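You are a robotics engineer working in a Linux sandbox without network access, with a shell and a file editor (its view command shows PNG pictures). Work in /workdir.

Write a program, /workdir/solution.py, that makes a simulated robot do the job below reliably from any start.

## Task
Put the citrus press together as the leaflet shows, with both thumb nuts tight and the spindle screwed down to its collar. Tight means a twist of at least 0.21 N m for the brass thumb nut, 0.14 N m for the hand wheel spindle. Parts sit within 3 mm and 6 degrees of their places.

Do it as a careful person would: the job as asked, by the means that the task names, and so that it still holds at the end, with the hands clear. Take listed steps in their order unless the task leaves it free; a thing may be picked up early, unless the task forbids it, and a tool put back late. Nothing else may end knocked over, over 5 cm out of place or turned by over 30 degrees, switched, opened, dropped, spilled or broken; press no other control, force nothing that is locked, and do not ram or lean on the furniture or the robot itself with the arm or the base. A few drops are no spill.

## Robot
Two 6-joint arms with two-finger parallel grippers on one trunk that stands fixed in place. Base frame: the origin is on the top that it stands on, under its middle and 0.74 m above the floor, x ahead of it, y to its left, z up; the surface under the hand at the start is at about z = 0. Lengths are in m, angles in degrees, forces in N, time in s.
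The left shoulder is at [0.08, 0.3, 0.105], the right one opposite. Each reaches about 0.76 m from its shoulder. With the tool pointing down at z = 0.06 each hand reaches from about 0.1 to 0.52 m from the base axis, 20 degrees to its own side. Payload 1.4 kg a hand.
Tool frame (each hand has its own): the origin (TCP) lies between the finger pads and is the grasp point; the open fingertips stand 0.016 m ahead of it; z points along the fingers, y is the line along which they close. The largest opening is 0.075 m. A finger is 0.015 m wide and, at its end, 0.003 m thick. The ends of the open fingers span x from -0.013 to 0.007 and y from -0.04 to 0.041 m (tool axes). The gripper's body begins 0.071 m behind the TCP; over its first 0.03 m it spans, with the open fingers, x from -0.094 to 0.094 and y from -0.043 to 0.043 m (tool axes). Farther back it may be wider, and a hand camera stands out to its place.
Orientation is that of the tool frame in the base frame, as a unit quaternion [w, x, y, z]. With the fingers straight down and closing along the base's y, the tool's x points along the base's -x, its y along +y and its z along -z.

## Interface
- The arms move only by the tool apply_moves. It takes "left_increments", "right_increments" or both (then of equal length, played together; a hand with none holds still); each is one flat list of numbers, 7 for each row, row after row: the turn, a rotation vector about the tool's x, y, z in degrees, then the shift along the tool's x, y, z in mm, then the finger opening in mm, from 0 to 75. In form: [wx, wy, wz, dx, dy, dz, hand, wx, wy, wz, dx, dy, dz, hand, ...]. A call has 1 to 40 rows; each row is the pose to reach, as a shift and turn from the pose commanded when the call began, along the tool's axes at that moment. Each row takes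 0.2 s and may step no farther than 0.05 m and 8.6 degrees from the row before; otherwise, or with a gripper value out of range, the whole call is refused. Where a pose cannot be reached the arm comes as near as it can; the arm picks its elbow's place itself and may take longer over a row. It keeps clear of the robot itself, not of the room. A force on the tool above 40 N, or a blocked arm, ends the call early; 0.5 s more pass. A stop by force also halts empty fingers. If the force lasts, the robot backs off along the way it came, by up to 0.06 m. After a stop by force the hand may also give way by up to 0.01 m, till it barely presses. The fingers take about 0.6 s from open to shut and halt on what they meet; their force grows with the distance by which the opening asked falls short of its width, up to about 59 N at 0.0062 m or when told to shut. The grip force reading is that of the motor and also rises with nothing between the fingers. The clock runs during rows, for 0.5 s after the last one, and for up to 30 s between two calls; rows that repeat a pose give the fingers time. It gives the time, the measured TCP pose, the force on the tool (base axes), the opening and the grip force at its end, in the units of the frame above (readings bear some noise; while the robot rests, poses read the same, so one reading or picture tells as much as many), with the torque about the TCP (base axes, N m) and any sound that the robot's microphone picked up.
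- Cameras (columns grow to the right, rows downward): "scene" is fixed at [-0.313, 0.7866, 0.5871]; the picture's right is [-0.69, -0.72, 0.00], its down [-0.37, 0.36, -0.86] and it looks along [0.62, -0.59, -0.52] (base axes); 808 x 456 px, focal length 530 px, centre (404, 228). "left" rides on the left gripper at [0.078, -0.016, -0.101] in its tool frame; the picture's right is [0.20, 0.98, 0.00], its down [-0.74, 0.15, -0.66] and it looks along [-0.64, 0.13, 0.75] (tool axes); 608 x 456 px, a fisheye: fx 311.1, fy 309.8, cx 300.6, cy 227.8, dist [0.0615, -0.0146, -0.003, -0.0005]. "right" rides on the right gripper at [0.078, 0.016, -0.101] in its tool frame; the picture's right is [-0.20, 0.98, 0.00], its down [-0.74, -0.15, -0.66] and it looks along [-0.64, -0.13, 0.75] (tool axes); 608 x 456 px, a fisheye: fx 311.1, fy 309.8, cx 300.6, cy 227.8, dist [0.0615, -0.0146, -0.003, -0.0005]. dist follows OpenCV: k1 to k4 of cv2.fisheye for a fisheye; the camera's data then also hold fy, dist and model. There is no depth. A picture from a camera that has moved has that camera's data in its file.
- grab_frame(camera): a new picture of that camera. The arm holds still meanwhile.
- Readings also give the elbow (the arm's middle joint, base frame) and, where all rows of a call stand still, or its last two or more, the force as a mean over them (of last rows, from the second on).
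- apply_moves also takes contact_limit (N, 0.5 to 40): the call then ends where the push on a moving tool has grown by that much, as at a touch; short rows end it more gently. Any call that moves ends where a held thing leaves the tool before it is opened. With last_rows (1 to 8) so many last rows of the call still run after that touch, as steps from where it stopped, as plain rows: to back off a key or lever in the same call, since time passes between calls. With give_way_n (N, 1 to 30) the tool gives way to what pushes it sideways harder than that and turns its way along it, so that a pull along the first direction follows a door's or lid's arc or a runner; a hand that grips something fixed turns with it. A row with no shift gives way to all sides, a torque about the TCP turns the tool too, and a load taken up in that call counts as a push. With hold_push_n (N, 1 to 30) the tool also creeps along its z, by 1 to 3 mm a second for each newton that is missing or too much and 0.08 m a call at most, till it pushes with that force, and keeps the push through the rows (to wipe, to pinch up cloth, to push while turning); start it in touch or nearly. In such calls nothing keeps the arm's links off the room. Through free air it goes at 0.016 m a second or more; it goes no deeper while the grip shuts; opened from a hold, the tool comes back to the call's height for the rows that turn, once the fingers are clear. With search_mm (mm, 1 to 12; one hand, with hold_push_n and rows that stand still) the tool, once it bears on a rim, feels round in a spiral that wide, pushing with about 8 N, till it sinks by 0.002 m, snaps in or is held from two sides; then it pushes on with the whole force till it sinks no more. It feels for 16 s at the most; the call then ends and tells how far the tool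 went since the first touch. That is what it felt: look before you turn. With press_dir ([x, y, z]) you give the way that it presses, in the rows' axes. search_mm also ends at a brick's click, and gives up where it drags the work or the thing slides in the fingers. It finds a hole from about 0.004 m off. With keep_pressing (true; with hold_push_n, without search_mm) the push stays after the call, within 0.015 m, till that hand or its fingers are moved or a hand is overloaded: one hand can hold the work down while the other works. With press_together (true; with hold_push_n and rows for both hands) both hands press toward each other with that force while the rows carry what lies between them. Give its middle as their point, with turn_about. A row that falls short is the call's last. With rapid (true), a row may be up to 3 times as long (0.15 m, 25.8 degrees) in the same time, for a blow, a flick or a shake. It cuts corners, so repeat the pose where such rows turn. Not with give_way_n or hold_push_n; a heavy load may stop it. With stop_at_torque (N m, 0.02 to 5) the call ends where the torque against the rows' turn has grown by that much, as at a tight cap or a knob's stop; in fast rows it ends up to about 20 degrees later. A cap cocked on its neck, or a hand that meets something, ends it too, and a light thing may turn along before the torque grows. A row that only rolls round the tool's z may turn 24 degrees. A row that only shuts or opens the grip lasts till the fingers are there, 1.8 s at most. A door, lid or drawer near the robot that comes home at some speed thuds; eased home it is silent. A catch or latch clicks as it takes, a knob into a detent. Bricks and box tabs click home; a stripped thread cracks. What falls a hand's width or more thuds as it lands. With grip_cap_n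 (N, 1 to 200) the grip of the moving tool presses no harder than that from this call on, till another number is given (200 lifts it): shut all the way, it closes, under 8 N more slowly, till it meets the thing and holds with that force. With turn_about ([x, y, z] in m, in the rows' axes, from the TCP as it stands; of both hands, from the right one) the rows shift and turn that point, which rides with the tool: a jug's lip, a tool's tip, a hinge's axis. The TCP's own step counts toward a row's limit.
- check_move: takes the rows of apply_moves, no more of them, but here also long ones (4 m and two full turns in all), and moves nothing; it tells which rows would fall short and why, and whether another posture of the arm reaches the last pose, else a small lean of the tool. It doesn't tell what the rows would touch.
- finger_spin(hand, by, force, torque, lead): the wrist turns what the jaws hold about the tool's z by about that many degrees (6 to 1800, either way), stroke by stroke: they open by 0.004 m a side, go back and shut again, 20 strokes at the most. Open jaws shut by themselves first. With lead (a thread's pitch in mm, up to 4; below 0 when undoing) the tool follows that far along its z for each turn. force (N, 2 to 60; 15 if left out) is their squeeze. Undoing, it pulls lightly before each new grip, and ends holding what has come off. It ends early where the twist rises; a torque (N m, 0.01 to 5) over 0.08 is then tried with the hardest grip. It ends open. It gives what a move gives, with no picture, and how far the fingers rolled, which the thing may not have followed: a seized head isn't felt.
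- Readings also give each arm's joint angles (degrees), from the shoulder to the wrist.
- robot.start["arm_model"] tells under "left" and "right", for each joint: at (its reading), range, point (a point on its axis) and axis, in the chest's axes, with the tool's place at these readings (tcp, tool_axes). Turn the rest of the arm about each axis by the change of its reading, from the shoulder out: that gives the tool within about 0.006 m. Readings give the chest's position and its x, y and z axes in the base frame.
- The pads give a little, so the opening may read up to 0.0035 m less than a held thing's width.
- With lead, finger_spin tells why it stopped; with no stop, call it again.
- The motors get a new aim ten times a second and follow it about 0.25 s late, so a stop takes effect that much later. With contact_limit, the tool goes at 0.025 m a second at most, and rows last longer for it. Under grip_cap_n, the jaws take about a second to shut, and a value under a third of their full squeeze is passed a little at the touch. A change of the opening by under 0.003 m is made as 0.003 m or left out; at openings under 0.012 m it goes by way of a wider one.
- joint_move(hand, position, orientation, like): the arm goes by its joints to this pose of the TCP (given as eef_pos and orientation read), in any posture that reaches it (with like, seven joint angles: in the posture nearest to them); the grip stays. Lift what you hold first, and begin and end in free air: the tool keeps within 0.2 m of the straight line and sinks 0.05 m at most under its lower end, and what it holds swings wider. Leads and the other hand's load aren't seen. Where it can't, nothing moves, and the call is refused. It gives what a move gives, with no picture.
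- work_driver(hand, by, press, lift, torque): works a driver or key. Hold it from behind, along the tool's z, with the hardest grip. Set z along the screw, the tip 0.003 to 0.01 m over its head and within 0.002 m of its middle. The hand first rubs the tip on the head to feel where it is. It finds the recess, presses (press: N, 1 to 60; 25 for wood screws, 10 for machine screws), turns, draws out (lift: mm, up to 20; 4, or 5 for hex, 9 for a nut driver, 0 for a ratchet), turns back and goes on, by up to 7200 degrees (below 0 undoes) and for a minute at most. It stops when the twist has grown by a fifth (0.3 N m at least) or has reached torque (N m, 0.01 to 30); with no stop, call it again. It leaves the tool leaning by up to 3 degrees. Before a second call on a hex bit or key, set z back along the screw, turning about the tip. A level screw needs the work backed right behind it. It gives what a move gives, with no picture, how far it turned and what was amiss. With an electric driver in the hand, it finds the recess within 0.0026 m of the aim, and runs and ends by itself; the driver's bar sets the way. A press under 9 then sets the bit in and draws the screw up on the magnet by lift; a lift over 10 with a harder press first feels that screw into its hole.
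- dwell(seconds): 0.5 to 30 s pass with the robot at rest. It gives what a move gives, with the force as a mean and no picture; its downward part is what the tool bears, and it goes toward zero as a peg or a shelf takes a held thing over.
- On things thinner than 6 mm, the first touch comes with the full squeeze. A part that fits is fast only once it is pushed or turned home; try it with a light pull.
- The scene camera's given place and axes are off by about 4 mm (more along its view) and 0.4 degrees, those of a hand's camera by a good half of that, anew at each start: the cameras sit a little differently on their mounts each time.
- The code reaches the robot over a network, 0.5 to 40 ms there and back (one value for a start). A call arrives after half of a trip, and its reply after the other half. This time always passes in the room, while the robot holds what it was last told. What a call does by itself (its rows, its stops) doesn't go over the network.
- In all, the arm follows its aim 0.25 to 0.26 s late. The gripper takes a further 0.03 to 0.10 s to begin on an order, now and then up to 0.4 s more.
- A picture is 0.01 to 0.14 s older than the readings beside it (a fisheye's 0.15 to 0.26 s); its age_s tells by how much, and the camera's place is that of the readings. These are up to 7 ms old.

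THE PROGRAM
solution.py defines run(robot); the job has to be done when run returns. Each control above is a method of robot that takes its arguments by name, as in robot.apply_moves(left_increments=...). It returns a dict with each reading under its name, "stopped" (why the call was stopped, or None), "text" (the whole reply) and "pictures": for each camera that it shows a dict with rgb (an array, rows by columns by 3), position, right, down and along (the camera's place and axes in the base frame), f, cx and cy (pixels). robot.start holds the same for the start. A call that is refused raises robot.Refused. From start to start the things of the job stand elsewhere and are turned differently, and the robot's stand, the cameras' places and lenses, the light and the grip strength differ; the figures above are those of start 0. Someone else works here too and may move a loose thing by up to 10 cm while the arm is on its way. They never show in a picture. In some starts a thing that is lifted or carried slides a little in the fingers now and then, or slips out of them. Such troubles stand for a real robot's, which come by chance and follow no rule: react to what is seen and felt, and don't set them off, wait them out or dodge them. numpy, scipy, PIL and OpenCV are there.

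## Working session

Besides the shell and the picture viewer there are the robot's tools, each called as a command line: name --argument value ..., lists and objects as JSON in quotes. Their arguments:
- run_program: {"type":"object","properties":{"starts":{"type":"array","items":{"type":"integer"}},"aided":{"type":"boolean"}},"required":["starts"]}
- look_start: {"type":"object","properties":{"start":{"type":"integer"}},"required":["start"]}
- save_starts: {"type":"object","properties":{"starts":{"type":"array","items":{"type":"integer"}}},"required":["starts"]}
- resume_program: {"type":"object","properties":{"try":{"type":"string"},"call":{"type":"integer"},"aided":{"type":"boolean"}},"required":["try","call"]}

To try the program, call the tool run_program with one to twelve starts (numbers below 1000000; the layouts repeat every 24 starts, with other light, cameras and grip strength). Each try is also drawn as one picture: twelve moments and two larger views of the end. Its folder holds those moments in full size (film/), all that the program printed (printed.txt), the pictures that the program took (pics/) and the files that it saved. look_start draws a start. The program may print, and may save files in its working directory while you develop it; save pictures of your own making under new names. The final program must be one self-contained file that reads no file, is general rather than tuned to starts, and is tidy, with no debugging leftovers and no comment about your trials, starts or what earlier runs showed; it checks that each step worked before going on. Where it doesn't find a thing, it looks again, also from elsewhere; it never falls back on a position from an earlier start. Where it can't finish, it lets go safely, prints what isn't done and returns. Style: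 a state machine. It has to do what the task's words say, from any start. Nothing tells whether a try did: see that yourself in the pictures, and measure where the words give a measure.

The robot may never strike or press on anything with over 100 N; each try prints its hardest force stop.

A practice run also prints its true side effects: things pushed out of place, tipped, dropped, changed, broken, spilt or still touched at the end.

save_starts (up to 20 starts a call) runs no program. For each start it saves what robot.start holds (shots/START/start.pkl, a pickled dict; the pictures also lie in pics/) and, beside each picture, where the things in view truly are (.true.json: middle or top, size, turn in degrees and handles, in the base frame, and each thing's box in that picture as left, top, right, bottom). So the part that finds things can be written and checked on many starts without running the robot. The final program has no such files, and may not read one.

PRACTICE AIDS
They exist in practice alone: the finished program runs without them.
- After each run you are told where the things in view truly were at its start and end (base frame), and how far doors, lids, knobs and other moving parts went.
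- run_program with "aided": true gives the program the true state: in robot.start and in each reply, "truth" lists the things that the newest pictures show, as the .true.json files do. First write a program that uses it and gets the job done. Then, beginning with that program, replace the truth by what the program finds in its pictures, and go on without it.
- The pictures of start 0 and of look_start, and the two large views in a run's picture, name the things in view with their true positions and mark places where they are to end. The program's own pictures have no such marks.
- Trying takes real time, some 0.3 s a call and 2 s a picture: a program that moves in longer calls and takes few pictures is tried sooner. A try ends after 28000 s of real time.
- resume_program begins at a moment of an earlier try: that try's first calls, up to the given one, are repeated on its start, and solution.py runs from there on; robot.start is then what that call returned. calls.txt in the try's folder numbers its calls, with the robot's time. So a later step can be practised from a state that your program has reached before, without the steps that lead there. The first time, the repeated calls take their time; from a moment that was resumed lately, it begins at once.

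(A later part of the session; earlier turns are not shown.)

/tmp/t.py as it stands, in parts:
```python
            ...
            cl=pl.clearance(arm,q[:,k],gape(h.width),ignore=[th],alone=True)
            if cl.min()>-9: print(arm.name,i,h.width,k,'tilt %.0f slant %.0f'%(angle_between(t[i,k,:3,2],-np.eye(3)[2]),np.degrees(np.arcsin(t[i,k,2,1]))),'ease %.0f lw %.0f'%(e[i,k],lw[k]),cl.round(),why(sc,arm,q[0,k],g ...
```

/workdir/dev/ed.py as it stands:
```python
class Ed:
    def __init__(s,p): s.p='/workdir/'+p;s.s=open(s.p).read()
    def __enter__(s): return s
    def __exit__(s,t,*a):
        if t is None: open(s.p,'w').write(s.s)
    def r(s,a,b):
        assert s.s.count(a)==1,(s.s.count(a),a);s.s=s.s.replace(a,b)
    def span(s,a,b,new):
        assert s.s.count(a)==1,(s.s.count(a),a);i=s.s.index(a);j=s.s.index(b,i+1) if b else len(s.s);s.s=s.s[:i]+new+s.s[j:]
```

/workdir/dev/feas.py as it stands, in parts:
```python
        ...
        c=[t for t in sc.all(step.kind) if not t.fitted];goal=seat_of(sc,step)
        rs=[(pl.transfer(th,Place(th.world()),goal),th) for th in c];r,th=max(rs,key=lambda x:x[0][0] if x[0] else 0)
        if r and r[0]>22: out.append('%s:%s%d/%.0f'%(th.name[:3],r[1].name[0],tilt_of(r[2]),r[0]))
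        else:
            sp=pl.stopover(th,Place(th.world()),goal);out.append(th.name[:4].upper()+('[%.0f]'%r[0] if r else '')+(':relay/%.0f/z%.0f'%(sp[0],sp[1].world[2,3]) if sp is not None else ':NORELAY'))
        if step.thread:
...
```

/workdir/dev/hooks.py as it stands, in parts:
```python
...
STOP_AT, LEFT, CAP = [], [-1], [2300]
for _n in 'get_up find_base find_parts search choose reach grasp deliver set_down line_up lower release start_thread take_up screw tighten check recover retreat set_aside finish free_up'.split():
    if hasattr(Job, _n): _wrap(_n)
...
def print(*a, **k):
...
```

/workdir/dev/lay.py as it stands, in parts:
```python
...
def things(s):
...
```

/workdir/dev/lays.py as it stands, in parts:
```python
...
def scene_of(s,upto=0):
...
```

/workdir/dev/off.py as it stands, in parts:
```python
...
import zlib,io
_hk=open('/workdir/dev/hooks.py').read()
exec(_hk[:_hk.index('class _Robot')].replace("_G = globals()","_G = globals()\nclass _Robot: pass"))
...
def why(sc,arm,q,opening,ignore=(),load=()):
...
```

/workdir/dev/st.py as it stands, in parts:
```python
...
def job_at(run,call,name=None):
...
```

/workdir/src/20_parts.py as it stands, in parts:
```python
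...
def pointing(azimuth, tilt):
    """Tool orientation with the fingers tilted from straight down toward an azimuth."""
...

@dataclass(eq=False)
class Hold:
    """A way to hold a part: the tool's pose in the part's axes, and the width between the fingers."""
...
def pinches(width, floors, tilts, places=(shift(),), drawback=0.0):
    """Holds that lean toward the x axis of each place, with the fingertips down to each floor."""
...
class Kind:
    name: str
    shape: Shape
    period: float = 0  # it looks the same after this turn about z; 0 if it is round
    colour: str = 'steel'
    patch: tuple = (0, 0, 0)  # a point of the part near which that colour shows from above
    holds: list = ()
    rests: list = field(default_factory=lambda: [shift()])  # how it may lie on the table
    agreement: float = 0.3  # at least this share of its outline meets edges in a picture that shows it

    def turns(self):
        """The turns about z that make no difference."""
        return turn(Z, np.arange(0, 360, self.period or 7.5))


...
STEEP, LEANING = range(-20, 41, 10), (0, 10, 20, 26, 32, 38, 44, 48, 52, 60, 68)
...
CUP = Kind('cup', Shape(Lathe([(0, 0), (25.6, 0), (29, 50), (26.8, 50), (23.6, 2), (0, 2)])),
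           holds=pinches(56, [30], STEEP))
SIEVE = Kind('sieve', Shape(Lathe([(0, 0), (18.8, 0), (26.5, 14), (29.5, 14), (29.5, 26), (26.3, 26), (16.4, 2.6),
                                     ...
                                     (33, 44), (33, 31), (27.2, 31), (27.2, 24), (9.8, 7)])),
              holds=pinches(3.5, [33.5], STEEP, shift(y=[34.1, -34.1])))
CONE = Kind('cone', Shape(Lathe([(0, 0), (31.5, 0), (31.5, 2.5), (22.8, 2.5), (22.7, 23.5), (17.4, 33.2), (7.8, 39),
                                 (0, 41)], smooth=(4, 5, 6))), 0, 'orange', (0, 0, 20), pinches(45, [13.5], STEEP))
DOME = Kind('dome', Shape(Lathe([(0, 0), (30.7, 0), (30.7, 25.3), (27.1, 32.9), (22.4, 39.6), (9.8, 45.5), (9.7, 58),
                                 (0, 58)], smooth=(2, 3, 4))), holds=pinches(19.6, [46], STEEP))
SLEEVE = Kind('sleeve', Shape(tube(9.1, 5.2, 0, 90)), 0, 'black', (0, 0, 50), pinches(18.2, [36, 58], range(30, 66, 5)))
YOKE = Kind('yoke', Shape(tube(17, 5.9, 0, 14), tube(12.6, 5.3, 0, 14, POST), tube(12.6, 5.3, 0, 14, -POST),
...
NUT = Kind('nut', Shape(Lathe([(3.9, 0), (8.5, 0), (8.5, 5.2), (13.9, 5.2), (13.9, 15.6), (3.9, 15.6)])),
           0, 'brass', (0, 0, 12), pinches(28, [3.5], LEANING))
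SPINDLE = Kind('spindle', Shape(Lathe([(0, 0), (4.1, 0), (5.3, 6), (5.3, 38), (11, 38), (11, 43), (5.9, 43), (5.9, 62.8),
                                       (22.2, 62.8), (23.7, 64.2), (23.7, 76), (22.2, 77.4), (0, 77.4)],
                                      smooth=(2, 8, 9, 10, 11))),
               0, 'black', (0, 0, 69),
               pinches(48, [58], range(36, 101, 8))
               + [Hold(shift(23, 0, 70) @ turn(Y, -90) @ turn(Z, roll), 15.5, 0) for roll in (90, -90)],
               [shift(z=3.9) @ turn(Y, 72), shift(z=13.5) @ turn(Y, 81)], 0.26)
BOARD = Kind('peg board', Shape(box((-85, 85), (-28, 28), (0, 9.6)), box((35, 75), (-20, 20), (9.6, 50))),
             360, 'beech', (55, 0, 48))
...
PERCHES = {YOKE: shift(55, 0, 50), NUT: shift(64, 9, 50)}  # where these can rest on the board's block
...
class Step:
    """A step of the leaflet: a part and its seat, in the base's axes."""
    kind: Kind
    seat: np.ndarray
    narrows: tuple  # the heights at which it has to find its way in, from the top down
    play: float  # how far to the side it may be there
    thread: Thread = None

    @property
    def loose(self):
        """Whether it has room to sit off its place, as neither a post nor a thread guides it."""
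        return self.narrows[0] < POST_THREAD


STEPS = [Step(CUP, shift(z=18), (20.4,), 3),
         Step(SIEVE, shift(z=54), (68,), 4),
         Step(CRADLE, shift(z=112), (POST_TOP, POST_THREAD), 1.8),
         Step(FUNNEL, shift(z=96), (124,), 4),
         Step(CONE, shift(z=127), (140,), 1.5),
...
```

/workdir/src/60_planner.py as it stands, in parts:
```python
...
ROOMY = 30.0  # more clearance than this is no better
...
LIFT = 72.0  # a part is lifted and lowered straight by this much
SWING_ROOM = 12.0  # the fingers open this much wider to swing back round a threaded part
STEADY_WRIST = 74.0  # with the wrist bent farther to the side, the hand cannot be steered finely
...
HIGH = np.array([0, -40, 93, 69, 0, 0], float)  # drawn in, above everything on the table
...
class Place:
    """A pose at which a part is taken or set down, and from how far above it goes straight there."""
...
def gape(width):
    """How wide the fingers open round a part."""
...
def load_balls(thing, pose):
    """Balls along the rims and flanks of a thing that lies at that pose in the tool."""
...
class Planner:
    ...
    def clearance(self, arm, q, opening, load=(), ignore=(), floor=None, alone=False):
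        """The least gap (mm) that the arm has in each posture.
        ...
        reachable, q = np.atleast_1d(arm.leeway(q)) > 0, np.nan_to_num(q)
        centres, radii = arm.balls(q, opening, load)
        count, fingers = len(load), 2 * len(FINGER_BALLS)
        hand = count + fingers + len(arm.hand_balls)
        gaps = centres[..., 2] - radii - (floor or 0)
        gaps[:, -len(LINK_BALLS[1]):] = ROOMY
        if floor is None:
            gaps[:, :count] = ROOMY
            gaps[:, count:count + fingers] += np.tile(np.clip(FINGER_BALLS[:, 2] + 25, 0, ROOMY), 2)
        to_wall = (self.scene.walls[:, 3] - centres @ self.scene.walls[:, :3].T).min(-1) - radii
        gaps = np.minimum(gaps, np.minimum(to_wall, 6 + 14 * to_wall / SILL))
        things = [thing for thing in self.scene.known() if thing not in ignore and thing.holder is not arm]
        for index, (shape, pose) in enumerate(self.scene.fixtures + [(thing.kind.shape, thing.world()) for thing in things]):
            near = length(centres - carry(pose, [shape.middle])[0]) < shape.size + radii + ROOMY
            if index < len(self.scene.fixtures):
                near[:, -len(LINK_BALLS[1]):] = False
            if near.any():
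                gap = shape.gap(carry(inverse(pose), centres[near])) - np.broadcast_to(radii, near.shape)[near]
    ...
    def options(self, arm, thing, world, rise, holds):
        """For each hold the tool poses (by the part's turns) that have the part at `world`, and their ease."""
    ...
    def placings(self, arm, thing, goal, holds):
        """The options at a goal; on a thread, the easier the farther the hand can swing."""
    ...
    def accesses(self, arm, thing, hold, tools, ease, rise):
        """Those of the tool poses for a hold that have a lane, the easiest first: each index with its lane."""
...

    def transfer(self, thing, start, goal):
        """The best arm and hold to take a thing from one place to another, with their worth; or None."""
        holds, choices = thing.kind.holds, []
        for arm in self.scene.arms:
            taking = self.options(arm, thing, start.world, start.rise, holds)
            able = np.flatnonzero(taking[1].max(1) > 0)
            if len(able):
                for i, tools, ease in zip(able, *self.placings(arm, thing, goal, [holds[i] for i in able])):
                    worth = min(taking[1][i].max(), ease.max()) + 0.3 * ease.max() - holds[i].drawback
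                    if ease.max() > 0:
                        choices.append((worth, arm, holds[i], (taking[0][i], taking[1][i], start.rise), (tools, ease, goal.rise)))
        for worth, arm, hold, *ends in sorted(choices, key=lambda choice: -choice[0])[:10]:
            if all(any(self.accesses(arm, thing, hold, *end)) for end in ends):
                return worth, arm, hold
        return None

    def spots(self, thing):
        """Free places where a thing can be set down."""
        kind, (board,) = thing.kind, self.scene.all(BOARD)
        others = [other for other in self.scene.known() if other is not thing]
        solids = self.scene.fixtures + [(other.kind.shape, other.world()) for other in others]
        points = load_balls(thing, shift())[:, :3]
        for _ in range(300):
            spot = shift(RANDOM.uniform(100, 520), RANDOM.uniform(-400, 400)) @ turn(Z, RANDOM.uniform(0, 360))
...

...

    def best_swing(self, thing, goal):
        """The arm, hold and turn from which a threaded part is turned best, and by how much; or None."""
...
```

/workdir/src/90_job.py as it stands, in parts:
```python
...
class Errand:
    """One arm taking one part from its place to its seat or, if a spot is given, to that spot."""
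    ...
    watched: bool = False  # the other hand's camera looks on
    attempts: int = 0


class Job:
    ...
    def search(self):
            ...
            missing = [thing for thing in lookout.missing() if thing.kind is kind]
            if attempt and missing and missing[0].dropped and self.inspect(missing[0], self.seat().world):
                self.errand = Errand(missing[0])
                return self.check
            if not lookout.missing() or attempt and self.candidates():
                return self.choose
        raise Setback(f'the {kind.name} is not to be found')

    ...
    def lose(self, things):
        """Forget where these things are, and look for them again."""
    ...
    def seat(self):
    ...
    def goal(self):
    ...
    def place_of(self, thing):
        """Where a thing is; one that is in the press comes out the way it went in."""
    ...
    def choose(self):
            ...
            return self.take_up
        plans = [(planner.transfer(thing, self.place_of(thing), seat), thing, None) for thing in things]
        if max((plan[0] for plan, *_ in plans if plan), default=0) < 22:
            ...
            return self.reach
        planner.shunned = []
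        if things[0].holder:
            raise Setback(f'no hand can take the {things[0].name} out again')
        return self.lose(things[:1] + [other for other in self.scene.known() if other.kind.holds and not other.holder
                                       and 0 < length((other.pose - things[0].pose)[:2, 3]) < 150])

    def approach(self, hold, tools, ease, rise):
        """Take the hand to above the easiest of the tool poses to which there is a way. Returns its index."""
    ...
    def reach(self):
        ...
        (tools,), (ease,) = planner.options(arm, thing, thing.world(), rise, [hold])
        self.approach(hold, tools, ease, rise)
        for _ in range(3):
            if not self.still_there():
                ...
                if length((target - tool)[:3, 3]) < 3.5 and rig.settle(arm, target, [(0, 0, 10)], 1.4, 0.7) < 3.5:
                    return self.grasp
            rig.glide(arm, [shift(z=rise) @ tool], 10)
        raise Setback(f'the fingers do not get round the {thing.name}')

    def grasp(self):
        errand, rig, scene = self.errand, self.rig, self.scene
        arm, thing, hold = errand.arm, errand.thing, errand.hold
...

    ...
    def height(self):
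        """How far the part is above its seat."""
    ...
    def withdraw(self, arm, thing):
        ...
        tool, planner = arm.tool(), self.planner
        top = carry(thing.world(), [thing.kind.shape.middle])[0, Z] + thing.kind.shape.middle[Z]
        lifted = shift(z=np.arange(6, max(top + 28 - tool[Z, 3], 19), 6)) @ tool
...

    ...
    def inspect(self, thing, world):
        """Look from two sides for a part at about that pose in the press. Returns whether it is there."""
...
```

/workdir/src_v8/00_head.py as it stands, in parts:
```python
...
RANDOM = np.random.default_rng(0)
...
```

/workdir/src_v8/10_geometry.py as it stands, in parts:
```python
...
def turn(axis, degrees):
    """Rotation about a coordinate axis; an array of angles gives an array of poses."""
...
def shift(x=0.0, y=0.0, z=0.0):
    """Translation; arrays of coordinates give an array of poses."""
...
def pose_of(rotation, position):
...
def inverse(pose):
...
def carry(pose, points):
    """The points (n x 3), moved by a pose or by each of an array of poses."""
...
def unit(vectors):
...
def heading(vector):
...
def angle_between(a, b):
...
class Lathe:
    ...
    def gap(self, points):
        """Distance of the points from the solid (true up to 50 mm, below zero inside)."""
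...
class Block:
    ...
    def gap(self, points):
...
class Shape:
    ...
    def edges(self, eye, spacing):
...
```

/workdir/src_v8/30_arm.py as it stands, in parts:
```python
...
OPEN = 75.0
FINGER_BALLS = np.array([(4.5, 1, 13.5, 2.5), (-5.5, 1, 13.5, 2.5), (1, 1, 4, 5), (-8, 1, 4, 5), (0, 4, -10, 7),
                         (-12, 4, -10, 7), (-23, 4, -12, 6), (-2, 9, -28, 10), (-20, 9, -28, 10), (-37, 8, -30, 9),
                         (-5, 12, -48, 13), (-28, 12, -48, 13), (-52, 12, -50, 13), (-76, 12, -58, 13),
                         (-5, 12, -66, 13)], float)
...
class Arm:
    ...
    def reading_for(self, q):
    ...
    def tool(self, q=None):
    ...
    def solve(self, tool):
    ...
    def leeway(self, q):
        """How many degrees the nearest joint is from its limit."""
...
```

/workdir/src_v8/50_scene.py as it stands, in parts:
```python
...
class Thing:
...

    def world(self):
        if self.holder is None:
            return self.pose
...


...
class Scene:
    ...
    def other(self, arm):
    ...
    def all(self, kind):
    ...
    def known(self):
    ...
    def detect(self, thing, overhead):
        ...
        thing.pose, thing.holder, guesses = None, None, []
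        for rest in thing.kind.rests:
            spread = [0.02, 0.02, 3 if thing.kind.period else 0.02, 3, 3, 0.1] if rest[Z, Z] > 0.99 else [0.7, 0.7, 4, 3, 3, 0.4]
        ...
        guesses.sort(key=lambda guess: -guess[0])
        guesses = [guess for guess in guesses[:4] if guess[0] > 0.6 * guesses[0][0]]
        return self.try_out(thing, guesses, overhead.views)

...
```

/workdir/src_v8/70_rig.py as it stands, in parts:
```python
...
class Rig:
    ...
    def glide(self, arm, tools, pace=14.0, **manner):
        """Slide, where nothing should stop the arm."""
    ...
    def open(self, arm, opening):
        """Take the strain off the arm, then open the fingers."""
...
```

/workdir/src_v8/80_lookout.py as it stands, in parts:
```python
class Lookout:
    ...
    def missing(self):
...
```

```bash
cd /workdir; sed -i 's/if cl.min()>-9:/if cl.min()>-99 and k%2==0:/' /tmp/t.py; python3 /tmp/t.py | head -50
```

```text
left 0 48 6 tilt 50 slant 42 ease -1 lw 6 [-23. -24. -26.] (-23, 'nut', 50, [268, 85, 245])
left 0 48 8 tilt 58 slant 55 ease -1 lw 32 [-19. -15. -15.] (-19, 'nut', 50, [259, 89, 260])
left 0 48 10 tilt 67 slant 67 ease -1 lw 28 [-15. -12. -12.] (-15, 'nut', 50, [255, 88, 262])
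left 0 48 12 tilt 76 slant 72 ease -1 lw 21 [-14.  -1.  11.] (-14, 'nut', 50, [255, 84, 253])
left 0 48 14 tilt 84 slant 67 ease -1 lw 15 [-31. -12.   8.] (-31, 'floor', 42, [416, 35, -10])
left 0 48 16 tilt 92 slant 55 ease -1 lw 10 [-61. -25. -11.] (-61, 'floor', 42, [425, 18, -40])
left 1 48 6 tilt 46 slant 42 ease -1 lw 29 [-23. -23. -21.] (-23, 'yoke', 51, [228, 134, 253])
left 1 48 8 tilt 56 slant 55 ease -1 lw 41 [-14. -11.  -3.] (-14, 'yoke', 51, [217, 139, 269])
left 1 48 10 tilt 67 slant 67 ease -1 lw 35 [-14.  -7.   0.] (-14, 'peg board', 22, [508, 0, 4])
left 1 48 12 tilt 77 slant 72 ease -1 lw 28 [-15.  -4.   2.] (-15, 'nut', 50, [250, 92, 261])
left 1 48 14 tilt 87 slant 67 ease -1 lw 22 [-38. -13.   6.] (-38, 'floor', 42, [422, 53, -17])
left 1 48 16 tilt 96 slant 55 ease -1 lw 13 [-69. -33. -12.] (-69, 'floor', 42, [432, 35, -48])
left 2 48 4 tilt 33 slant 28 ease -1 lw 5 [-35. -36. -37.] (-35, 'yoke', 51, [240, 138, 244])
left 2 48 6 tilt 44 slant 42 ease -1 lw 41 [-19.  -9.  -9.] (-19, 'peg board', 22, [503, 16, 24])
left 2 48 8 tilt 56 slant 55 ease -1 lw 49 [-14. -11.  -6.] (-14, 'peg board', 22, [504, 11, 13])
left 2 48 10 tilt 67 slant 67 ease -1 lw 43 [-14. -11.  -2.] (-14, 'peg board', 22, [508, 5, 4])
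left 2 48 12 tilt 79 slant 72 ease -1 lw 36 [-18.  -8.  -1.] (-18, 'nut', 50, [249, 101, 264])
left 2 48 14 tilt 90 slant 67 ease -1 lw 24 [-45. -18.   1.] (-45, 'floor', 42, [432, 69, -24])
left 2 48 16 tilt 101 slant 55 ease -1 lw 2 [-76. -40. -16.] (-76, 'floor', 42, [441, 51, -55])
left 3 48 4 tilt 30 slant 28 ease -1 lw 20 [-24. -21. -22.] (-24, 'peg board', 22, [506, 25, 36])
left 3 48 6 tilt 43 slant 42 ease -1 lw 47 [-24. -15. -14.] (-24, 'peg board', 22, [504, 21, 24])
left 3 48 8 tilt 56 slant 55 ease -1 lw 51 [-15. -11.  -4.] (-15, 'peg board', 25, [486, 16, 22])
left 3 48 10 tilt 68 slant 67 ease -1 lw 51 [-14. -16.  -1.] (-14, 'peg board', 25, [488, 9, 8])
left 3 48 12 tilt 81 slant 72 ease -1 lw 36 [-22. -12.  -9.] (-22, 'nut', 50, [250, 109, 264])
left 3 48 14 tilt 93 slant 67 ease -1 lw 14 [-51. -25.  -4.] (-51, 'floor', 42, [443, 85, -30])
left 4 48 4 tilt 28 slant 28 ease -1 lw 28 [-27. -26. -27.] (-27, 'yoke', 52, [194, 197, 236])
left 4 48 6 tilt 42 slant 42 ease -1 lw 45 [-25. -16. -13.] (-25, 'peg board', 22, [505, 26, 24])
left 4 48 8 tilt 56 slant 55 ease -1 lw 48 [-18. -11.   0.] (-18, 'nut', 48, [296, 105, 262])
left 4 48 10 tilt 70 slant 67 ease -1 lw 50 [-23. -23. -18.] (-23, 'nut', 48, [289, 99, 229])
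left 4 48 12 tilt 83 slant 72 ease -1 lw 27 [-28. -22. -24.] (-28, 'nut', 50, [255, 118, 262])
left 4 48 14 tilt 96 slant 67 ease -1 lw 5 [-56. -34. -15.] (-56, 'floor', 42, [457, 99, -35])
left 5 48 4 tilt 29 slant 28 ease -1 lw 33 [-28. -30. -29.] (-28, 'nut', 52, [193, 208, 243])
left 5 48 6 tilt 43 slant 42 ease -1 lw 42 [-24. -14. -10.] (-24, 'peg board', 22, [507, 32, 24])
left 5 48 8 tilt 58 slant 55 ease -1 lw 46 [-20. -16.   6.] (-20, 'nut', 48, [296, 123, 262])
left 5 48 10 tilt 72 slant 67 ease -1 lw 43 [-39. -30. -32.] (-39, 'yoke', 48, [292, 116, 225])
left 5 48 12 tilt 86 slant 72 ease -1 lw 19 [-38. -36. -38.] (-38, 'nut', 50, [262, 128, 258])
left 6 48 4 tilt 32 slant 28 ease -1 lw 35 [-36. -36. -36.] (-36, 'nut', 52, [195, 217, 246])
left 6 48 6 tilt 45 slant 42 ease -1 lw 40 [-23. -12.  -7.] (-23, 'peg board', 23, [502, 22, 27])
left 6 48 8 tilt 60 slant 55 ease -1 lw 44 [-21. -19.  -0.] (-21, 'nut', 48, [300, 140, 260])
left 6 48 10 tilt 74 slant 67 ease -1 lw 37 [-39. -34. -38.] (-39, 'yoke', 48, [297, 132, 220])
left 6 48 12 tilt 88 slant 72 ease -1 lw 12 [-46. -40. -40.] (-46, 'nut', 50, [272, 138, 252])
left 7 48 4 tilt 36 slant 28 ease -1 lw 33 [-38. -36. -35.] (-38, 'nut', 52, [198, 225, 247])
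left 7 48 6 tilt 49 slant 42 ease -1 lw 38 [-26. -12.  -6.] (-26, 'peg board', 23, [503, 28, 27])
left 7 48 8 tilt 62 slant 55 ease -1 lw 43 [-18. -15.   2.] (-18, 'nut', 52, [173, 232, 268])
left 7 48 10 tilt 76 slant 67 ease -1 lw 32 [-30. -23. -24.] (-30, 'nut', 52, [185, 220, 255])
left 7 48 12 tilt 91 slant 72 ease -1 lw 6 [-46. -33. -32.] (-46, 'nut', 50, [284, 149, 244])
left 8 48 4 tilt 41 slant 28 ease -1 lw 30 [-40. -37. -36.] (-40, 'nut', 52, [204, 231, 245])
left 8 48 6 tilt 53 slant 42 ease -1 lw 36 [-24. -14.  -7.] (-24, 'peg board', 23, [506, 34, 26])
left 8 48 8 tilt 66 slant 55 ease -1 lw 41 [-20. -12.  16.] (-20, 'nut', 52, [180, 238, 266])
left 8 48 10 tilt 79 slant 67 ease -1 lw 28 [-34. -22.  -6.] (-34, 'nut', 52, [194, 227, 252])
```

```bash
cd /workdir; cat > /tmp/t.py <<'E'
exec(open('/workdir/dev/lays.py').read())
sc,pl=scene_of(11,11);th=sc.all(SPINDLE)[0]
for a in sc.arms: a.read=a.aim=a.reading_for(a.aside)
H=pinches(48, [58], range(20, 101, 8))+SPINDLE.holds[-2:]+pinches(48, [62], range(20, 50, 8))
P0=th.pose.copy();arm=sc.arms[1]
for roll in (0,5,10,15,20,30,45):
    c=shift(*P0[:2,3]);th.pose=c@turn(Z,roll)@inverse(c)@P0
    t,e=pl.options(arm,th,th.world(),LIFT,H);out=[]
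    for i,h in enumerate(H):
        q=arm.solve(shift(z=np.linspace(0,LIFT,3)[:,None])@t[i]);lw=arm.leeway(q).min(0)
        for k in np.flatnonzero(lw>0):
            cl=pl.clearance(arm,q[:,k],gape(h.width),ignore=[th],alone=True)
            out.append((cl.min(),'%d tilt %.0f slant %.0f ease %.0f lw %.0f cl %.0f %s'%(i,angle_between(t[i,k,:3,2],-np.eye(3)[2]),np.degrees(np.arcsin(t[i,k,2,1])),e[i,k],lw[k],cl.min(),why(sc,arm,q[0,k],gape(h.width),[th])[0][1:3])))
    print(roll,[o[1] for o in sorted(out)[::-1][:3]])
E
python3 /tmp/t.py
```

```text
0 ["14 tilt 67 slant 67 ease -1 lw 23 cl -7 ('peg board', 22)", "14 tilt 71 slant 71 ease -1 lw 29 cl -7 ('peg board', 22)", "13 tilt 71 slant 71 ease -1 lw 31 cl -8 ('peg board', 22)"]
5 ["16 tilt 51 slant 49 ease -1 lw 4 cl -5 ('peg board', 22)", "15 tilt 54 slant 49 ease -1 lw 6 cl -5 ('peg board', 19)", "15 tilt 50 slant 42 ease -1 lw 0 cl -6 ('peg board', 20)"]
10 ["15 tilt 50 slant 42 ease -1 lw 5 cl -1 ('peg board', 19)", "15 tilt 54 slant 49 ease -1 lw 10 cl -2 ('peg board', 19)", "16 tilt 46 slant 42 ease -1 lw 3 cl -3 ('peg board', 22)"]
15 ["15 tilt 46 slant 35 ease -1 lw 5 cl 2 ('peg board', 22)", "15 tilt 43 slant 28 ease -1 lw 0 cl 0 ('peg board', 22)", "15 tilt 50 slant 42 ease -1 lw 10 cl 0 ('peg board', 22)"]
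20 ["15 tilt 40 slant 21 ease 8 lw 1 cl 7 ('peg board', 22)", "2 tilt 40 slant 21 ease 7 lw 1 cl 6 ('peg board', 22)", "16 tilt 42 slant 35 ease 4 lw 9 cl 5 ('peg board', 22)"]
30 ["16 tilt 34 slant 21 ease 18 lw 12 cl 15 ('wall', 43)", "3 tilt 34 slant 21 ease 18 lw 12 cl 15 ('wall', 43)", "16 tilt 37 slant 28 ease 15 lw 15 cl 15 ('peg board', 22)"]
45 ["6 tilt 42 slant 42 ease 8 lw 31 cl 14 ('wall', 13)", "6 tilt 35 slant 35 ease 11 lw 24 cl 14 ('wall', 13)", "5 tilt 43 slant 42 ease 7 lw 33 cl 13 ('wall', 13)"]
```

```bash
cd /workdir; python3 - <<'E'
import sys; sys.path.insert(0,'dev')
from ed import Ed
with Ed('src/20_parts.py') as e:
    e.r('''@dataclass(eq=False)
class Kind:''','''def girths(width, height, short=0.0):
    """Holds from all sides for a round part that has fallen over, with the fingertips so far short of the usual."""
    return [Hold(shift(z=height) @ pointing(0, tilt) @ shift(1, 0, -9 - short), width, 2)
            for tilt in (*range(-138, -60, 12), *range(32, 120, 12))]


def lying(low, high):
    """The pose in which a round part lies on two of its rims, each given by its radius and height."""
    return turn(Y, heading(np.subtract(high, low))) @ shift(-low[0], 0, -low[1])


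@dataclass(eq=False)
class Kind:''')
    e.r('''    agreement: float = 0.3  #''','''    tumbles: list = ()  # how else it may lie after a fall
    rescues: list = ()  # the further holds that are needed then
    agreement: float = 0.3  #''')
    e.r("holds=pinches(56, [30], STEEP))","holds=pinches(56, [30], STEEP),\n           tumbles=[lying((25.6, 0), (29, 50)), lying((29, 50), (0, 50))], rescues=girths(55, 27))")
    e.r("holds=pinches(3.5, [33.5], STEEP, shift(y=[34.1, -34.1])))","holds=pinches(3.5, [33.5], STEEP, shift(y=[34.1, -34.1])), tumbles=[lying((13.8, 0), (36, 28))],\n              rescues=pinches(3.5, [33], (-50, -40, -30, 50), shift(y=[34.1, -34.1])))")
    e.r("0, 'orange', (0, 0, 20), pinches(45, [13.5], STEEP))","0, 'orange', (0, 0, 20), pinches(45, [13.5], STEEP),\n            tumbles=[lying((31.5, 2.5), (17.4, 33.2))], rescues=girths(45, 18))")
    e.r("holds=pinches(19.6, [46], STEEP))","holds=pinches(19.6, [46], STEEP),\n            tumbles=[lying((30.7, 0), (30.7, 25)), lying((22.4, 39.6), (9.7, 58))], rescues=girths(61, 17))")
    e.r("pinches(18.2, [36, 58], range(30, 66, 5)))","pinches(18.2, [36, 58], range(30, 66, 5)),\n              tumbles=[lying((9.1, 0), (9.1, 90))], rescues=girths(18.2, 52, 4))")
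    e.r("pinches(28, [3.5], LEANING))","pinches(28, [3.5], LEANING),\n           tumbles=[lying((13.9, 5), (13.9, 15)), lying((13.9, 15.6), (0, 15.6))], rescues=girths(28, 7, 4))")
    e.r("pinches(48, [58], range(36, 101, 8))","pinches(48, [58], range(28, 101, 8))")
    e.r("[shift(z=3.9) @ turn(Y, 72), shift(z=13.5) @ turn(Y, 81)], 0.26)","[shift(z=3.9) @ turn(Y, 72), shift(z=13.5) @ turn(Y, 81)], agreement=0.26)")
with Ed('src/50_scene.py') as e:
    e.r('''    def world(self):
        if self.holder is None:''','''    @property
    def rests(self):
        return [*self.kind.rests, *self.kind.tumbles * self.dropped]

    @property
    def holds(self):
        return [*self.kind.holds, *self.kind.rescues * self.dropped]

    def world(self):
        if self.holder is None:''')
    e.r("for rest in thing.kind.rests:","for rest in thing.rests:")
    e.r("guesses[:4] if guess[0] > 0.6 * guesses[0][0]]","guesses[:4 + 4 * thing.dropped] if guess[0] > 0.6 * guesses[0][0]]")
with Ed('src/60_planner.py') as e:
    e.span("    def transfer(self","    def spots(self",'''    def takings(self, thing, start):
        """The ways to take a thing from a place: each arm and hold with its options."""
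        holds = thing.holds
        return [(arm, hold, (tools, ease, start.rise)) for arm in self.scene.arms
                for hold, tools, ease in zip(holds, *self.options(arm, thing, start.world, start.rise, holds)) if ease.max() > 0]

    def transfer(self, thing, takings, goal):
        """The best of some takings that gets a thing to a goal: its worth, arm and hold; or None."""
        choices = []
        for arm in {arm for arm, *_ in takings}:
            holds, starts = zip(*[(hold, start) for owner, hold, start in takings if owner is arm])
            for hold, start, tools, ease in zip(holds, starts, *self.placings(arm, thing, goal, holds)):
                if ease.max() > 0:
                    worth = min(start[1].max(), ease.max()) + 0.3 * ease.max() - hold.drawback
                    choices.append((worth, arm, hold, start, (tools, ease, goal.rise)))
        for worth, arm, hold, *ends in sorted(choices, key=lambda choice: -choice[0])[:10]:
            if all(any(self.accesses(arm, thing, hold, *end)) for end in ends):
                return worth, arm, hold
        return None

''')
    e.span("    def spots(self","    def best_swing(self",'''    def room_for(self, thing, worlds):
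        """The gap that a thing would have to all others, in each of some poses."""
        points = carry(worlds, load_balls(thing, shift())[:, :3])
        solids = self.scene.fixtures + [(other.kind.shape, other.world()) for other in self.scene.known() if other is not thing]
        gaps = np.min([shape.gap(carry(inverse(pose), points.reshape(-1, 3))) for shape, pose in solids], 0)
        return gaps.reshape(len(worlds), -1).min(1)

    def spots(self, thing):
        """Free places where a thing can be set down: as it normally rests or, if it has fallen over, on its side."""
        kind, (board,), count = thing.kind, self.scene.all(BOARD), 250
        rests = np.array([kind.rests[0], *kind.tumbles[:thing.dropped]])
        spots = shift(RANDOM.uniform(100, 520, count), RANDOM.uniform(-400, 400, count)) @ turn(Z, RANDOM.uniform(0, 360, count))
        spots = spots @ rests[RANDOM.integers(len(rests), size=count)]
        spots = list(spots[self.room_for(thing, spots) > 22])
        if kind in PERCHES and board.pose is not None:
            spots[60:60] = board.world() @ PERCHES[kind] @ turn(Z, np.arange(25, 160, 13) if kind.period else [0])
        return map(Place, spots)

    def stopover(self, thing, takings, goal):
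        """The best way to get a thing to its goal in two transfers: worth, first arm and hold, and spot; or None."""
        found = []
        for tried, spot in enumerate(self.spots(thing) if takings else ()):
            if len(found) >= 5 - tried // 25 and max((option[0] for option in found), default=0) > 29 - len(found) - tried / 12:
                break
            first = self.transfer(thing, takings, spot)
            second = first and self.transfer(thing, self.takings(thing, spot), goal)
            if second:
                found.append((min(first[0], second[0]), *first[1:], spot))
        return max(found, key=lambda option: option[0], default=None)

    def shove(self, thing):
        """How an open finger can push a thing clear of its neighbours: the arm, its hold and the shift; or None."""
        world, count, choices = thing.world(), 4000, []
        points = carry(world, load_balls(thing, shift())[:, :3])
        for arm in self.scene.arms:
            tools = pointing(heading((world - arm.foot)[:3, 3]) + RANDOM.uniform(-50, 50, count), RANDOM.uniform(0, 48, count))
            tools = tools @ turn(Z, RANDOM.uniform(-40, 40, count))
            sides = RANDOM.choice([-1, 1], count)
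            tools[:, :3, 3] = RANDOM.choice(points, count) + RANDOM.normal(size=(count, 3))
            tools = tools @ shift(0, sides * (OPEN / 2 - 3), -RANDOM.uniform(8, 13, count))
            ways = pose_of(np.eye(3), SHOVE * unit(sides[:, None] * tools[:, :3, Y] * [1, 1, 0]))
            q = arm.solve(np.array([shift(z=height) @ tools for height in (0, 12, 28, LIFT)] + [ways @ tools]))
            able = np.flatnonzero(arm.leeway(q).min(0) > 3)
            for each, ignore in zip(q, [()] * 4 + [[thing]]):
                able = able[self.clearance(arm, each[able], OPEN, ignore=ignore, alone=True) > 0.5] if len(able) else able
            if len(able):
                inside = carry(inverse(ways[able] @ tools[able]), points)
                caught = (np.abs(inside[..., X]) < 8) & (inside[..., Z] < 14) & (sides[able, None] * inside[..., Y] < -OPEN / 2)
                worth = np.minimum(self.room_for(thing, ways[able] @ world), 25) + 4 * np.log(caught.sum(1) + 0.01)
                worth += 2 * np.minimum(self.clearance(arm, q[0, able], OPEN, ignore=[thing], alone=True), 6)
                best = able[worth.argmax()]
                choices.append((worth.max(), arm, Hold(inverse(world) @ tools[best], OPEN, 0), ways[best]))
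        return max(choices, key=lambda choice: choice[0])[1:] if choices else None

''')
    e.r("SWING_ROOM =","SHOVE = 36.0  # a finger pushes a part aside by about this much\nSWING_ROOM =")
with Ed('src/90_job.py') as e:
    e.span("        plans = [(planner.transfer(","        planner.shunned = []\n        if things[0].holder",'''        takings = {thing: planner.takings(thing, self.place_of(thing)) for thing in things}
        plans = [(*plan, None, thing) for thing in things if (plan := planner.transfer(thing, takings[thing], seat))]
        if max((plan[0] for plan in plans), default=0) < 22:
            plans += [(plan[0] - 4, *plan[1:], thing) for thing in things if (plan := planner.stopover(thing, takings[thing], seat))]
        if plans:
            _, arm, hold, spot, thing = max(plans, key=lambda plan: plan[0])
            self.errand = Errand(thing, arm, hold, self.place_of(thing), spot)
            return self.reach
''')
    e.r('''        return self.lose(things[:1] + [other''','''        if self.setbacks % 2 and (shove := planner.shove(things[0])):
            self.errand = Errand(things[0], *shove[:2], self.place_of(things[0]), shove=shove[2])
            return self.reach
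        return self.lose(things[:1] + [other''')
    e.r('''    attempts: int = 0
''','''    shove: np.ndarray = None  # if given, the part is not taken, but pushed aside by this shift
    attempts: int = 0
''')
    e.r('''        self.approach(hold, tools, ease, rise)
        for _ in range(3):''','''        self.approach(hold, tools, ease if errand.shove is None else np.ones(1), rise)
        for _ in range(3):''')
    e.r('''                    return self.grasp
''','''                    return self.grasp if errand.shove is None else self.push_aside
''')
    e.r('''    def grasp(self):
''','''    def push_aside(self):
        """Push a part that no hand can take away from its neighbours, and look where it has got to."""
        errand = self.errand
        end = errand.shove @ errand.arm.tool()
        self.rig.glide(errand.arm, [end], 3)
        self.rig.glide(errand.arm, [shift(z=errand.start.rise) @ end], 8)
        return self.lose([errand.thing])

    def grasp(self):
''')
    e.r("top = carry(thing.world(), [thing.kind.shape.middle])[0, Z] + thing.kind.shape.middle[Z]","top = load_balls(thing, thing.world())[:, Z].max()")
    e.r('''            if attempt and missing and missing[0].dropped and self.inspect(missing[0], self.seat().world):
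                self.errand = Errand(missing[0])
                return self.check
''','''            if attempt and missing and missing[0].dropped and self.inspect(missing[0], self.seat().world):
                self.errand = Errand(missing[0])
                return self.check
            for thing in missing:
                thing.dropped |= attempt > 1
''')
with Ed('dev/hooks.py') as e:
    e.r("finish free_up","finish push_aside")
with Ed('dev/feas.py') as e:
    e.r("pl.transfer(th,Place(th.world()),goal)","pl.transfer(th,pl.takings(th,Place(th.world())),goal)")
    e.r("sp=pl.stopover(th,Place(th.world()),goal)","sp=pl.stopover(th,pl.takings(th,Place(th.world())),goal)")
    e.r("sp[1].world[2,3]","sp[3].world[2,3]")
E
sed -n 1,72p src/10_geometry.py
cat > /tmp/t.py <<'E'
exec(open('/workdir/dev/lays.py').read())
sc,pl=scene_of(11,11);th=sc.all(SPINDLE)[0];b=sc.all(BOARD)[0]
for a in sc.arms: a.read=a.aim=a.reading_for(a.aside)
for _ in range(4):
    t0=time.time();r=pl.shove(th);print(time.time()-t0)
    if r:
        arm,h,w=r;T=th.world()@h.tool;print(arm.name,'tilt %.0f'%angle_between(T[:3,2],-np.eye(3)[2]),'tips in board',carry(inverse(b.pose)@T,[(0,37.5,16),(0,-37.5,16)]).round().tolist(),'way',(inverse(b.pose)[:3,:3]@w[:3,3]).round(),pl.clearance(arm,arm.solve(T),OPEN,ignore=[th],alone=True),list(pl.accesses(arm,th,h,T[None],np.ones(1),LIFT))!=[])
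E
python3 /tmp/t.py
```

```text
# ---------------------------------------------------------------------------------------------
# Poses and solids
# ---------------------------------------------------------------------------------------------
X, Y, Z = 0, 1, 2


def turn(axis, degrees):
    """Rotation about a coordinate axis; an array of angles gives an array of poses."""
    angle = np.radians(degrees)
    i, j = (axis + 1) % 3, (axis + 2) % 3
    pose = np.zeros(np.shape(angle) + (4, 4))
    pose[..., axis, axis] = pose[..., 3, 3] = 1
    pose[..., i, i] = pose[..., j, j] = np.cos(angle)
    pose[..., j, i] = np.sin(angle)
    pose[..., i, j] = -pose[..., j, i]
    return pose


def shift(x=0.0, y=0.0, z=0.0):
    """Translation; arrays of coordinates give an array of poses."""
    offset = np.stack(np.broadcast_arrays(x, y, z), -1)
    pose = turn(Z, np.zeros(offset.shape[:-1]))
    pose[..., :3, 3] = offset
    return pose


def pose_of(rotation, position):
    pose = shift(*np.moveaxis(np.asarray(position, float), -1, 0))
    pose[..., :3, :3] = rotation
    return pose


def inverse(pose):
    back = np.swapaxes(pose[..., :3, :3], -1, -2)
    return pose_of(back, -(back @ pose[..., :3, 3:])[..., 0])


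def carry(pose, points):
    """The points (n x 3), moved by a pose or by each of an array of poses."""
    return np.asarray(points, float) @ np.swapaxes(pose[..., :3, :3], -1, -2) + pose[..., None, :3, 3]


def twisted(twist):
    twist = np.asarray(twist, float)
    return pose_of(Rotation.from_rotvec(twist[..., :3], degrees=True).as_matrix(), twist[..., 3:])


def twist_of(pose):
    spin = Rotation.from_matrix(pose[..., :3, :3]).as_rotvec(degrees=True)
    return np.concatenate([spin, pose[..., :3, 3]], -1)


def adjoint(pose):
    """The matrix that takes a twist in the pose's own axes to the outer frame."""
    rotation = pose[:3, :3]
    lever = np.radians(np.cross(pose[:3, 3], rotation.T).T)
    return np.block([[rotation, np.zeros((3, 3))], [lever, rotation]])


def length(vectors):
    return np.sqrt(np.einsum('...i,...i', vectors, vectors))


def unit(vectors):
    return vectors / np.maximum(length(vectors), 1e-9)[..., None]


def heading(vector):
    return np.degrees(np.arctan2(vector[..., 1], vector[..., 0]))


def angle_between(a, b):
0.14565610885620117
right tilt 46 tips in board [[-1.0, 30.0, 25.0], [61.0, 73.0, 19.0]] way [-30. -20.   0.] [10.72] True
0.12334609031677246
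right tilt 45 tips in board [[-18.0, 50.0, 3.0], [19.0, 114.0, 14.0]] way [18. 31.  0.] [3.95] True
0.12692952156066895
right tilt 37 tips in board [[-6.0, 49.0, 35.0], [62.0, 64.0, 7.0]] way [-35.  -8.   0.] [12.06] True
0.12913274765014648
right tilt 42 tips in board [[-20.0, 49.0, 4.0], [28.0, 105.0, -9.0]] way [23. 27.  0.] [7.33] True
```

```bash
cd /workdir; python3 - <<'E'
import sys; sys.path.insert(0,'dev')
from ed import Ed
with Ed('src/60_planner.py') as e:
    e.r("""            gaps[:, count:count + fingers] += np.tile(np.clip(FINGER_BALLS[:, 2] + 25, 0, ROOMY), 2)
""","""            tips = gaps[:, count:count + fingers]
            tips += np.tile(np.clip(FINGER_BALLS[:, 2] + 25, 0, ROOMY), 2) * np.clip(tips / 1.5, 0, 1)
""")
    e.span("    def room_for(self","    def spots(self",'''    def room_for(self, thing, points):
        """The gap that a thing would have to all others, for each of some sets of its points."""
        solids = self.scene.fixtures + [(other.kind.shape, other.world()) for other in self.scene.known() if other is not thing]
        gaps = np.min([shape.gap(carry(inverse(pose), points.reshape(-1, 3))) for shape, pose in solids], 0)
        return gaps.reshape(len(points), -1).min(1)

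''')
    e.r("self.room_for(thing, spots) > 22","self.room_for(thing, carry(spots, load_balls(thing, shift())[:, :3])) > 22")
    e.span("    def shove(self","    def best_swing(self",'''    def shove(self, thing):
        """How an open finger can push a thing clear of its neighbours: the arm, its hold and the shift; or None."""
        world, count, choices = thing.world(), 30000, []
        points = carry(world, thing.kind.shape.edges(np.array([500.0, 0, 0]), 4)[0])
        for arm in self.scene.arms:
            tools = pointing(heading((world - arm.foot)[:3, 3]) + RANDOM.uniform(-50, 50, count), RANDOM.uniform(0, 48, count))
            tools = tools @ turn(Z, RANDOM.uniform(-40, 40, count))
            touches, sides = RANDOM.choice(points, count) + RANDOM.normal(size=(count, 3)), RANDOM.choice([-1, 1], count)
            tools[:, :3, 3] = touches
            tools = tools @ shift(0, sides * (OPEN / 2 + RANDOM.uniform(3, 12, count)), -RANDOM.uniform(5, 11, count))
            ways = SHOVE * unit(sides[:, None] * tools[:, :3, Y] * [1, 1, 0])
            path = np.array([shift(z=height) @ tools for height in (0, 12, 28, LIFT)] + [pose_of(np.eye(3), ways) @ tools])
            able = np.arange(count)
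            for poses, ignore in zip(path, [()] * 4 + [[thing]]):
                able = able[arm.leeway(arm.solve(poses[able])) > 3]
                if len(able):
                    able = able[self.clearance(arm, arm.solve(poses[able]), OPEN, ignore=ignore, alone=True) > 0.3]
            if len(able):  # the farther a point of the thing is from the finger's line, the less it moves
                aside = np.abs(np.cross(points - touches[able, None], ways[able, None] / SHOVE)[..., Z])
                worth = self.room_for(thing, points + ways[able, None] * np.clip(0.8 - aside / 90, 0, 1)[..., None])
                worth += np.minimum(self.clearance(arm, arm.solve(tools[able]), OPEN, ignore=[thing], alone=True), 6)
                best = able[worth.argmax()]
                choices.append((worth.max(), arm, Hold(inverse(world) @ tools[best], OPEN, 0), shift(*ways[best])))
        return max(choices, key=lambda choice: choice[0])[1:] if choices else None

''')
E
/usr/bin/time -v python3 /tmp/t.py 2>&1 | grep -vE "^\s+[A-Z]" ; /usr/bin/time -v python3 /tmp/t.py 2>&1 | grep Maximum
```

```text
bash: line 312: /usr/bin/time: No such file or directory
```

```bash
cd /workdir; echo "import resource;print(resource.getrusage(0).ru_maxrss/1e3,'MB')" >> /tmp/t.py; python3 /tmp/t.py
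```

```text
1.3405790328979492
right tilt 46 tips in board [[54.0, 85.0, 24.0], [70.0, 154.0, 48.0]] way [ 8. 35.  0.] [14.51] True
1.1174938678741455
right tilt 42 tips in board [[59.0, 79.0, 19.0], [80.0, 151.0, 21.0]] way [10. 35.  0.] [12.49] True
1.237600564956665
right tilt 46 tips in board [[41.0, 81.0, 26.0], [39.0, 152.0, 50.0]] way [-1. 36.  0.] [12.79] True
1.2283987998962402
right tilt 44 tips in board [[58.0, 80.0, 18.0], [74.0, 150.0, 41.0]] way [ 8. 35.  0.] [12.12] True
325.52 MB
```

```bash
cd /workdir; sed -i 's|sides \* (OPEN / 2 + RANDOM.uniform(3, 12, count))|sides * (OPEN / 2 - RANDOM.uniform(1, 10, count))|' src/60_planner.py; python3 /tmp/t.py
```

```text
1.274979591369629
right tilt 45 tips in board [[29.0, 31.0, 39.0], [70.0, 86.0, 9.0]] way [22. 29.  0.] [2.07] True
1.160029649734497
right tilt 37 tips in board [[26.0, 35.0, 41.0], [74.0, 86.0, 13.0]] way [25. 26.  0.] [6.11] True
1.2228991985321045
right tilt 41 tips in board [[22.0, 44.0, 43.0], [74.0, 96.0, 25.0]] way [25. 26.  0.] [6.19] True
1.1862080097198486
right tilt 45 tips in board [[28.0, 32.0, 39.0], [45.0, 103.0, 24.0]] way [ 9. 35.  0.] [1.08] True
326.904 MB
```

```bash
cd /workdir; python3 - <<'E'
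import sys; sys.path.insert(0,'dev')
from ed import Ed
with Ed('src/60_planner.py') as e:
    e.r("ignore=[thing], alone=True), 6)\n","ignore=[thing], alone=True), 6) - touches[able, Z] / 3\n")
E
python3 /tmp/t.py; cat > /tmp/t2.py <<'E'
exec(open('/workdir/dev/st.py').read())
for run in ('018_start24','017_start14'):
    job=job_at(run,20,'find_base');sc,pl=job.scene,job.planner
    for a in sc.arms:
        for q in (a.aside,HIGH+[35*a.side,0,0,0,0,0],HIGH+[20*a.side,0,0,0,0,0],HIGH+[35*a.side,0,0,0,0,0]-[0,8,0,0,0,0]): print(a.name,pl.clearance(a,q,OPEN,floor=pl.floor),why(sc,a,q,OPEN),a.q.round())
E
python3 /tmp/t2.py; head -30 runs/018_start24/dbg.txt | cut -c1-150
```

```text
1.1041226387023926
right tilt 41 tips in board [[7.0, 39.0, 16.0], [59.0, 93.0, 12.0]] way [25. 26.  0.] [3.36] True
1.0847280025482178
right tilt 40 tips in board [[8.0, 43.0, 21.0], [63.0, 93.0, 17.0]] way [27. 24.  0.] [4.89] True
1.2466180324554443
right tilt 43 tips in board [[-8.0, 46.0, 4.0], [34.0, 108.0, 8.0]] way [20. 30.  0.] [4.17] True
1.2301356792449951
right tilt 46 tips in board [[5.0, 43.0, 21.0], [64.0, 87.0, 10.0]] way [29. 22.  0.] [5.99] True
326.972 MB
at 4 find_base
left [-13.21] [(-13, 'wall', 13, [-110, 601, 448]), (99, 'fix', 0, [-95, 598, 341])] [ -1. -40.  93.  70.   0.  -0.]
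left [-16.65] [(29, 'wall', 1, [200, 449, 336]), (99, 'fix', 0, [196, 446, 328])] [ -1. -40.  93.  70.   0.  -0.]
left [-16.97] [(28, 'wall', 50, [-87, 249, 353]), (99, 'fix', 0, [229, 404, 328])] [ -1. -40.  93.  70.   0.  -0.]
left [-30.] [(27, 'wall', 50, [-96, 195, 327]), (99, 'fix', 0, [169, 427, 350])] [ -1. -40.  93.  70.   0.  -0.]
right [-13.21] [(-13, 'wall', 28, [-110, -601, 448]), (99, 'fix', 0, [-23, -625, 342])] [  1. -40.  93.  69.  -0.   0.]
right [-16.65] [(29, 'wall', 16, [200, -449, 336]), (99, 'fix', 0, [240, -383, 328])] [  1. -40.  93.  69.  -0.   0.]
right [-16.97] [(28, 'wall', 50, [-87, -249, 353]), (99, 'fix', 0, [255, -332, 329])] [  1. -40.  93.  69.  -0.   0.]
right [-30.] [(27, 'wall', 50, [-96, -195, 327]), (99, 'fix', 0, [213, -364, 351])] [  1. -40.  93.  69.  -0.   0.]
at 4 find_base
[0 0s] get_up cpu 1
[4 8s] find_base cpu 1
[4 8s] PRINT The right arm finds no free way to draw in.
[12 20s] PRINT The left arm finds no free way to draw in.
[20 33s]     see 10 l base:0.50
[20 33s]     see 6 l base:0.50
[20 33s]     see 8 l base:0.49
[20 33s]     see 14 r base:0.49
[20 33s]     see 20 r base:0.45
[20 33s]     see 18 r base:0.50
[20 33s] PRINT The left arm finds no free way to draw in.
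[24 41s] PRINT The right arm finds no free way to draw in.
[28 45s]     see 24 r base:0.44
[28 45s]     see 22 r base:0.44
[31 58s]     see 31 r base:0.51
[33 62s]     see 33 r base:0.50
[35 66s]     see 35 r base:0.44
[38 79s]     see 38 l base:0.54
[40 83s]     see 40 l base:0.49
[42 86s]     see 42 l base:0.59
[42 86s] find_parts cpu 11
[55 116s] choose cpu 23
[55 116s] reach cup right tilt 20 w 56  cpu 23
[57 130s]     see 57 r cup:0.55
[57 130s]     see 57 r base:0.67 leaf:0.61 yoke:0.55 siev:0.70 nut:0.68
[60 136s]     see 60 r cup:0.49
[60 136s]     see 60 r cup:0.49
[60 136s]     see 60 r cup:0.49
[60 136s]     see 60 r base:0.85 yoke:0.55 siev:0.69 cone:0.44 nut:0.74 funn:0.49
[60 136s] grasp cpu 24Traceback (most recent call last):
  File "/tmp/t2.py", line 5, in <module>
    for q in (a.aside,HIGH+[35*a.side,0,0,0,0,0],HIGH+[20*a.side,0,0,0,0,0],HIGH+[35*a.side,0,0,0,0,0]-[0,8,0,0,0,0]): print(a.name,pl.clearance(a,q,OPEN,floor=pl.floor),why(sc,a,q,OPEN),a.q.round())
              ^^^^^^^
AttributeError: 'Arm' object has no attribute 'aside'. Did you mean: 'side'?
```

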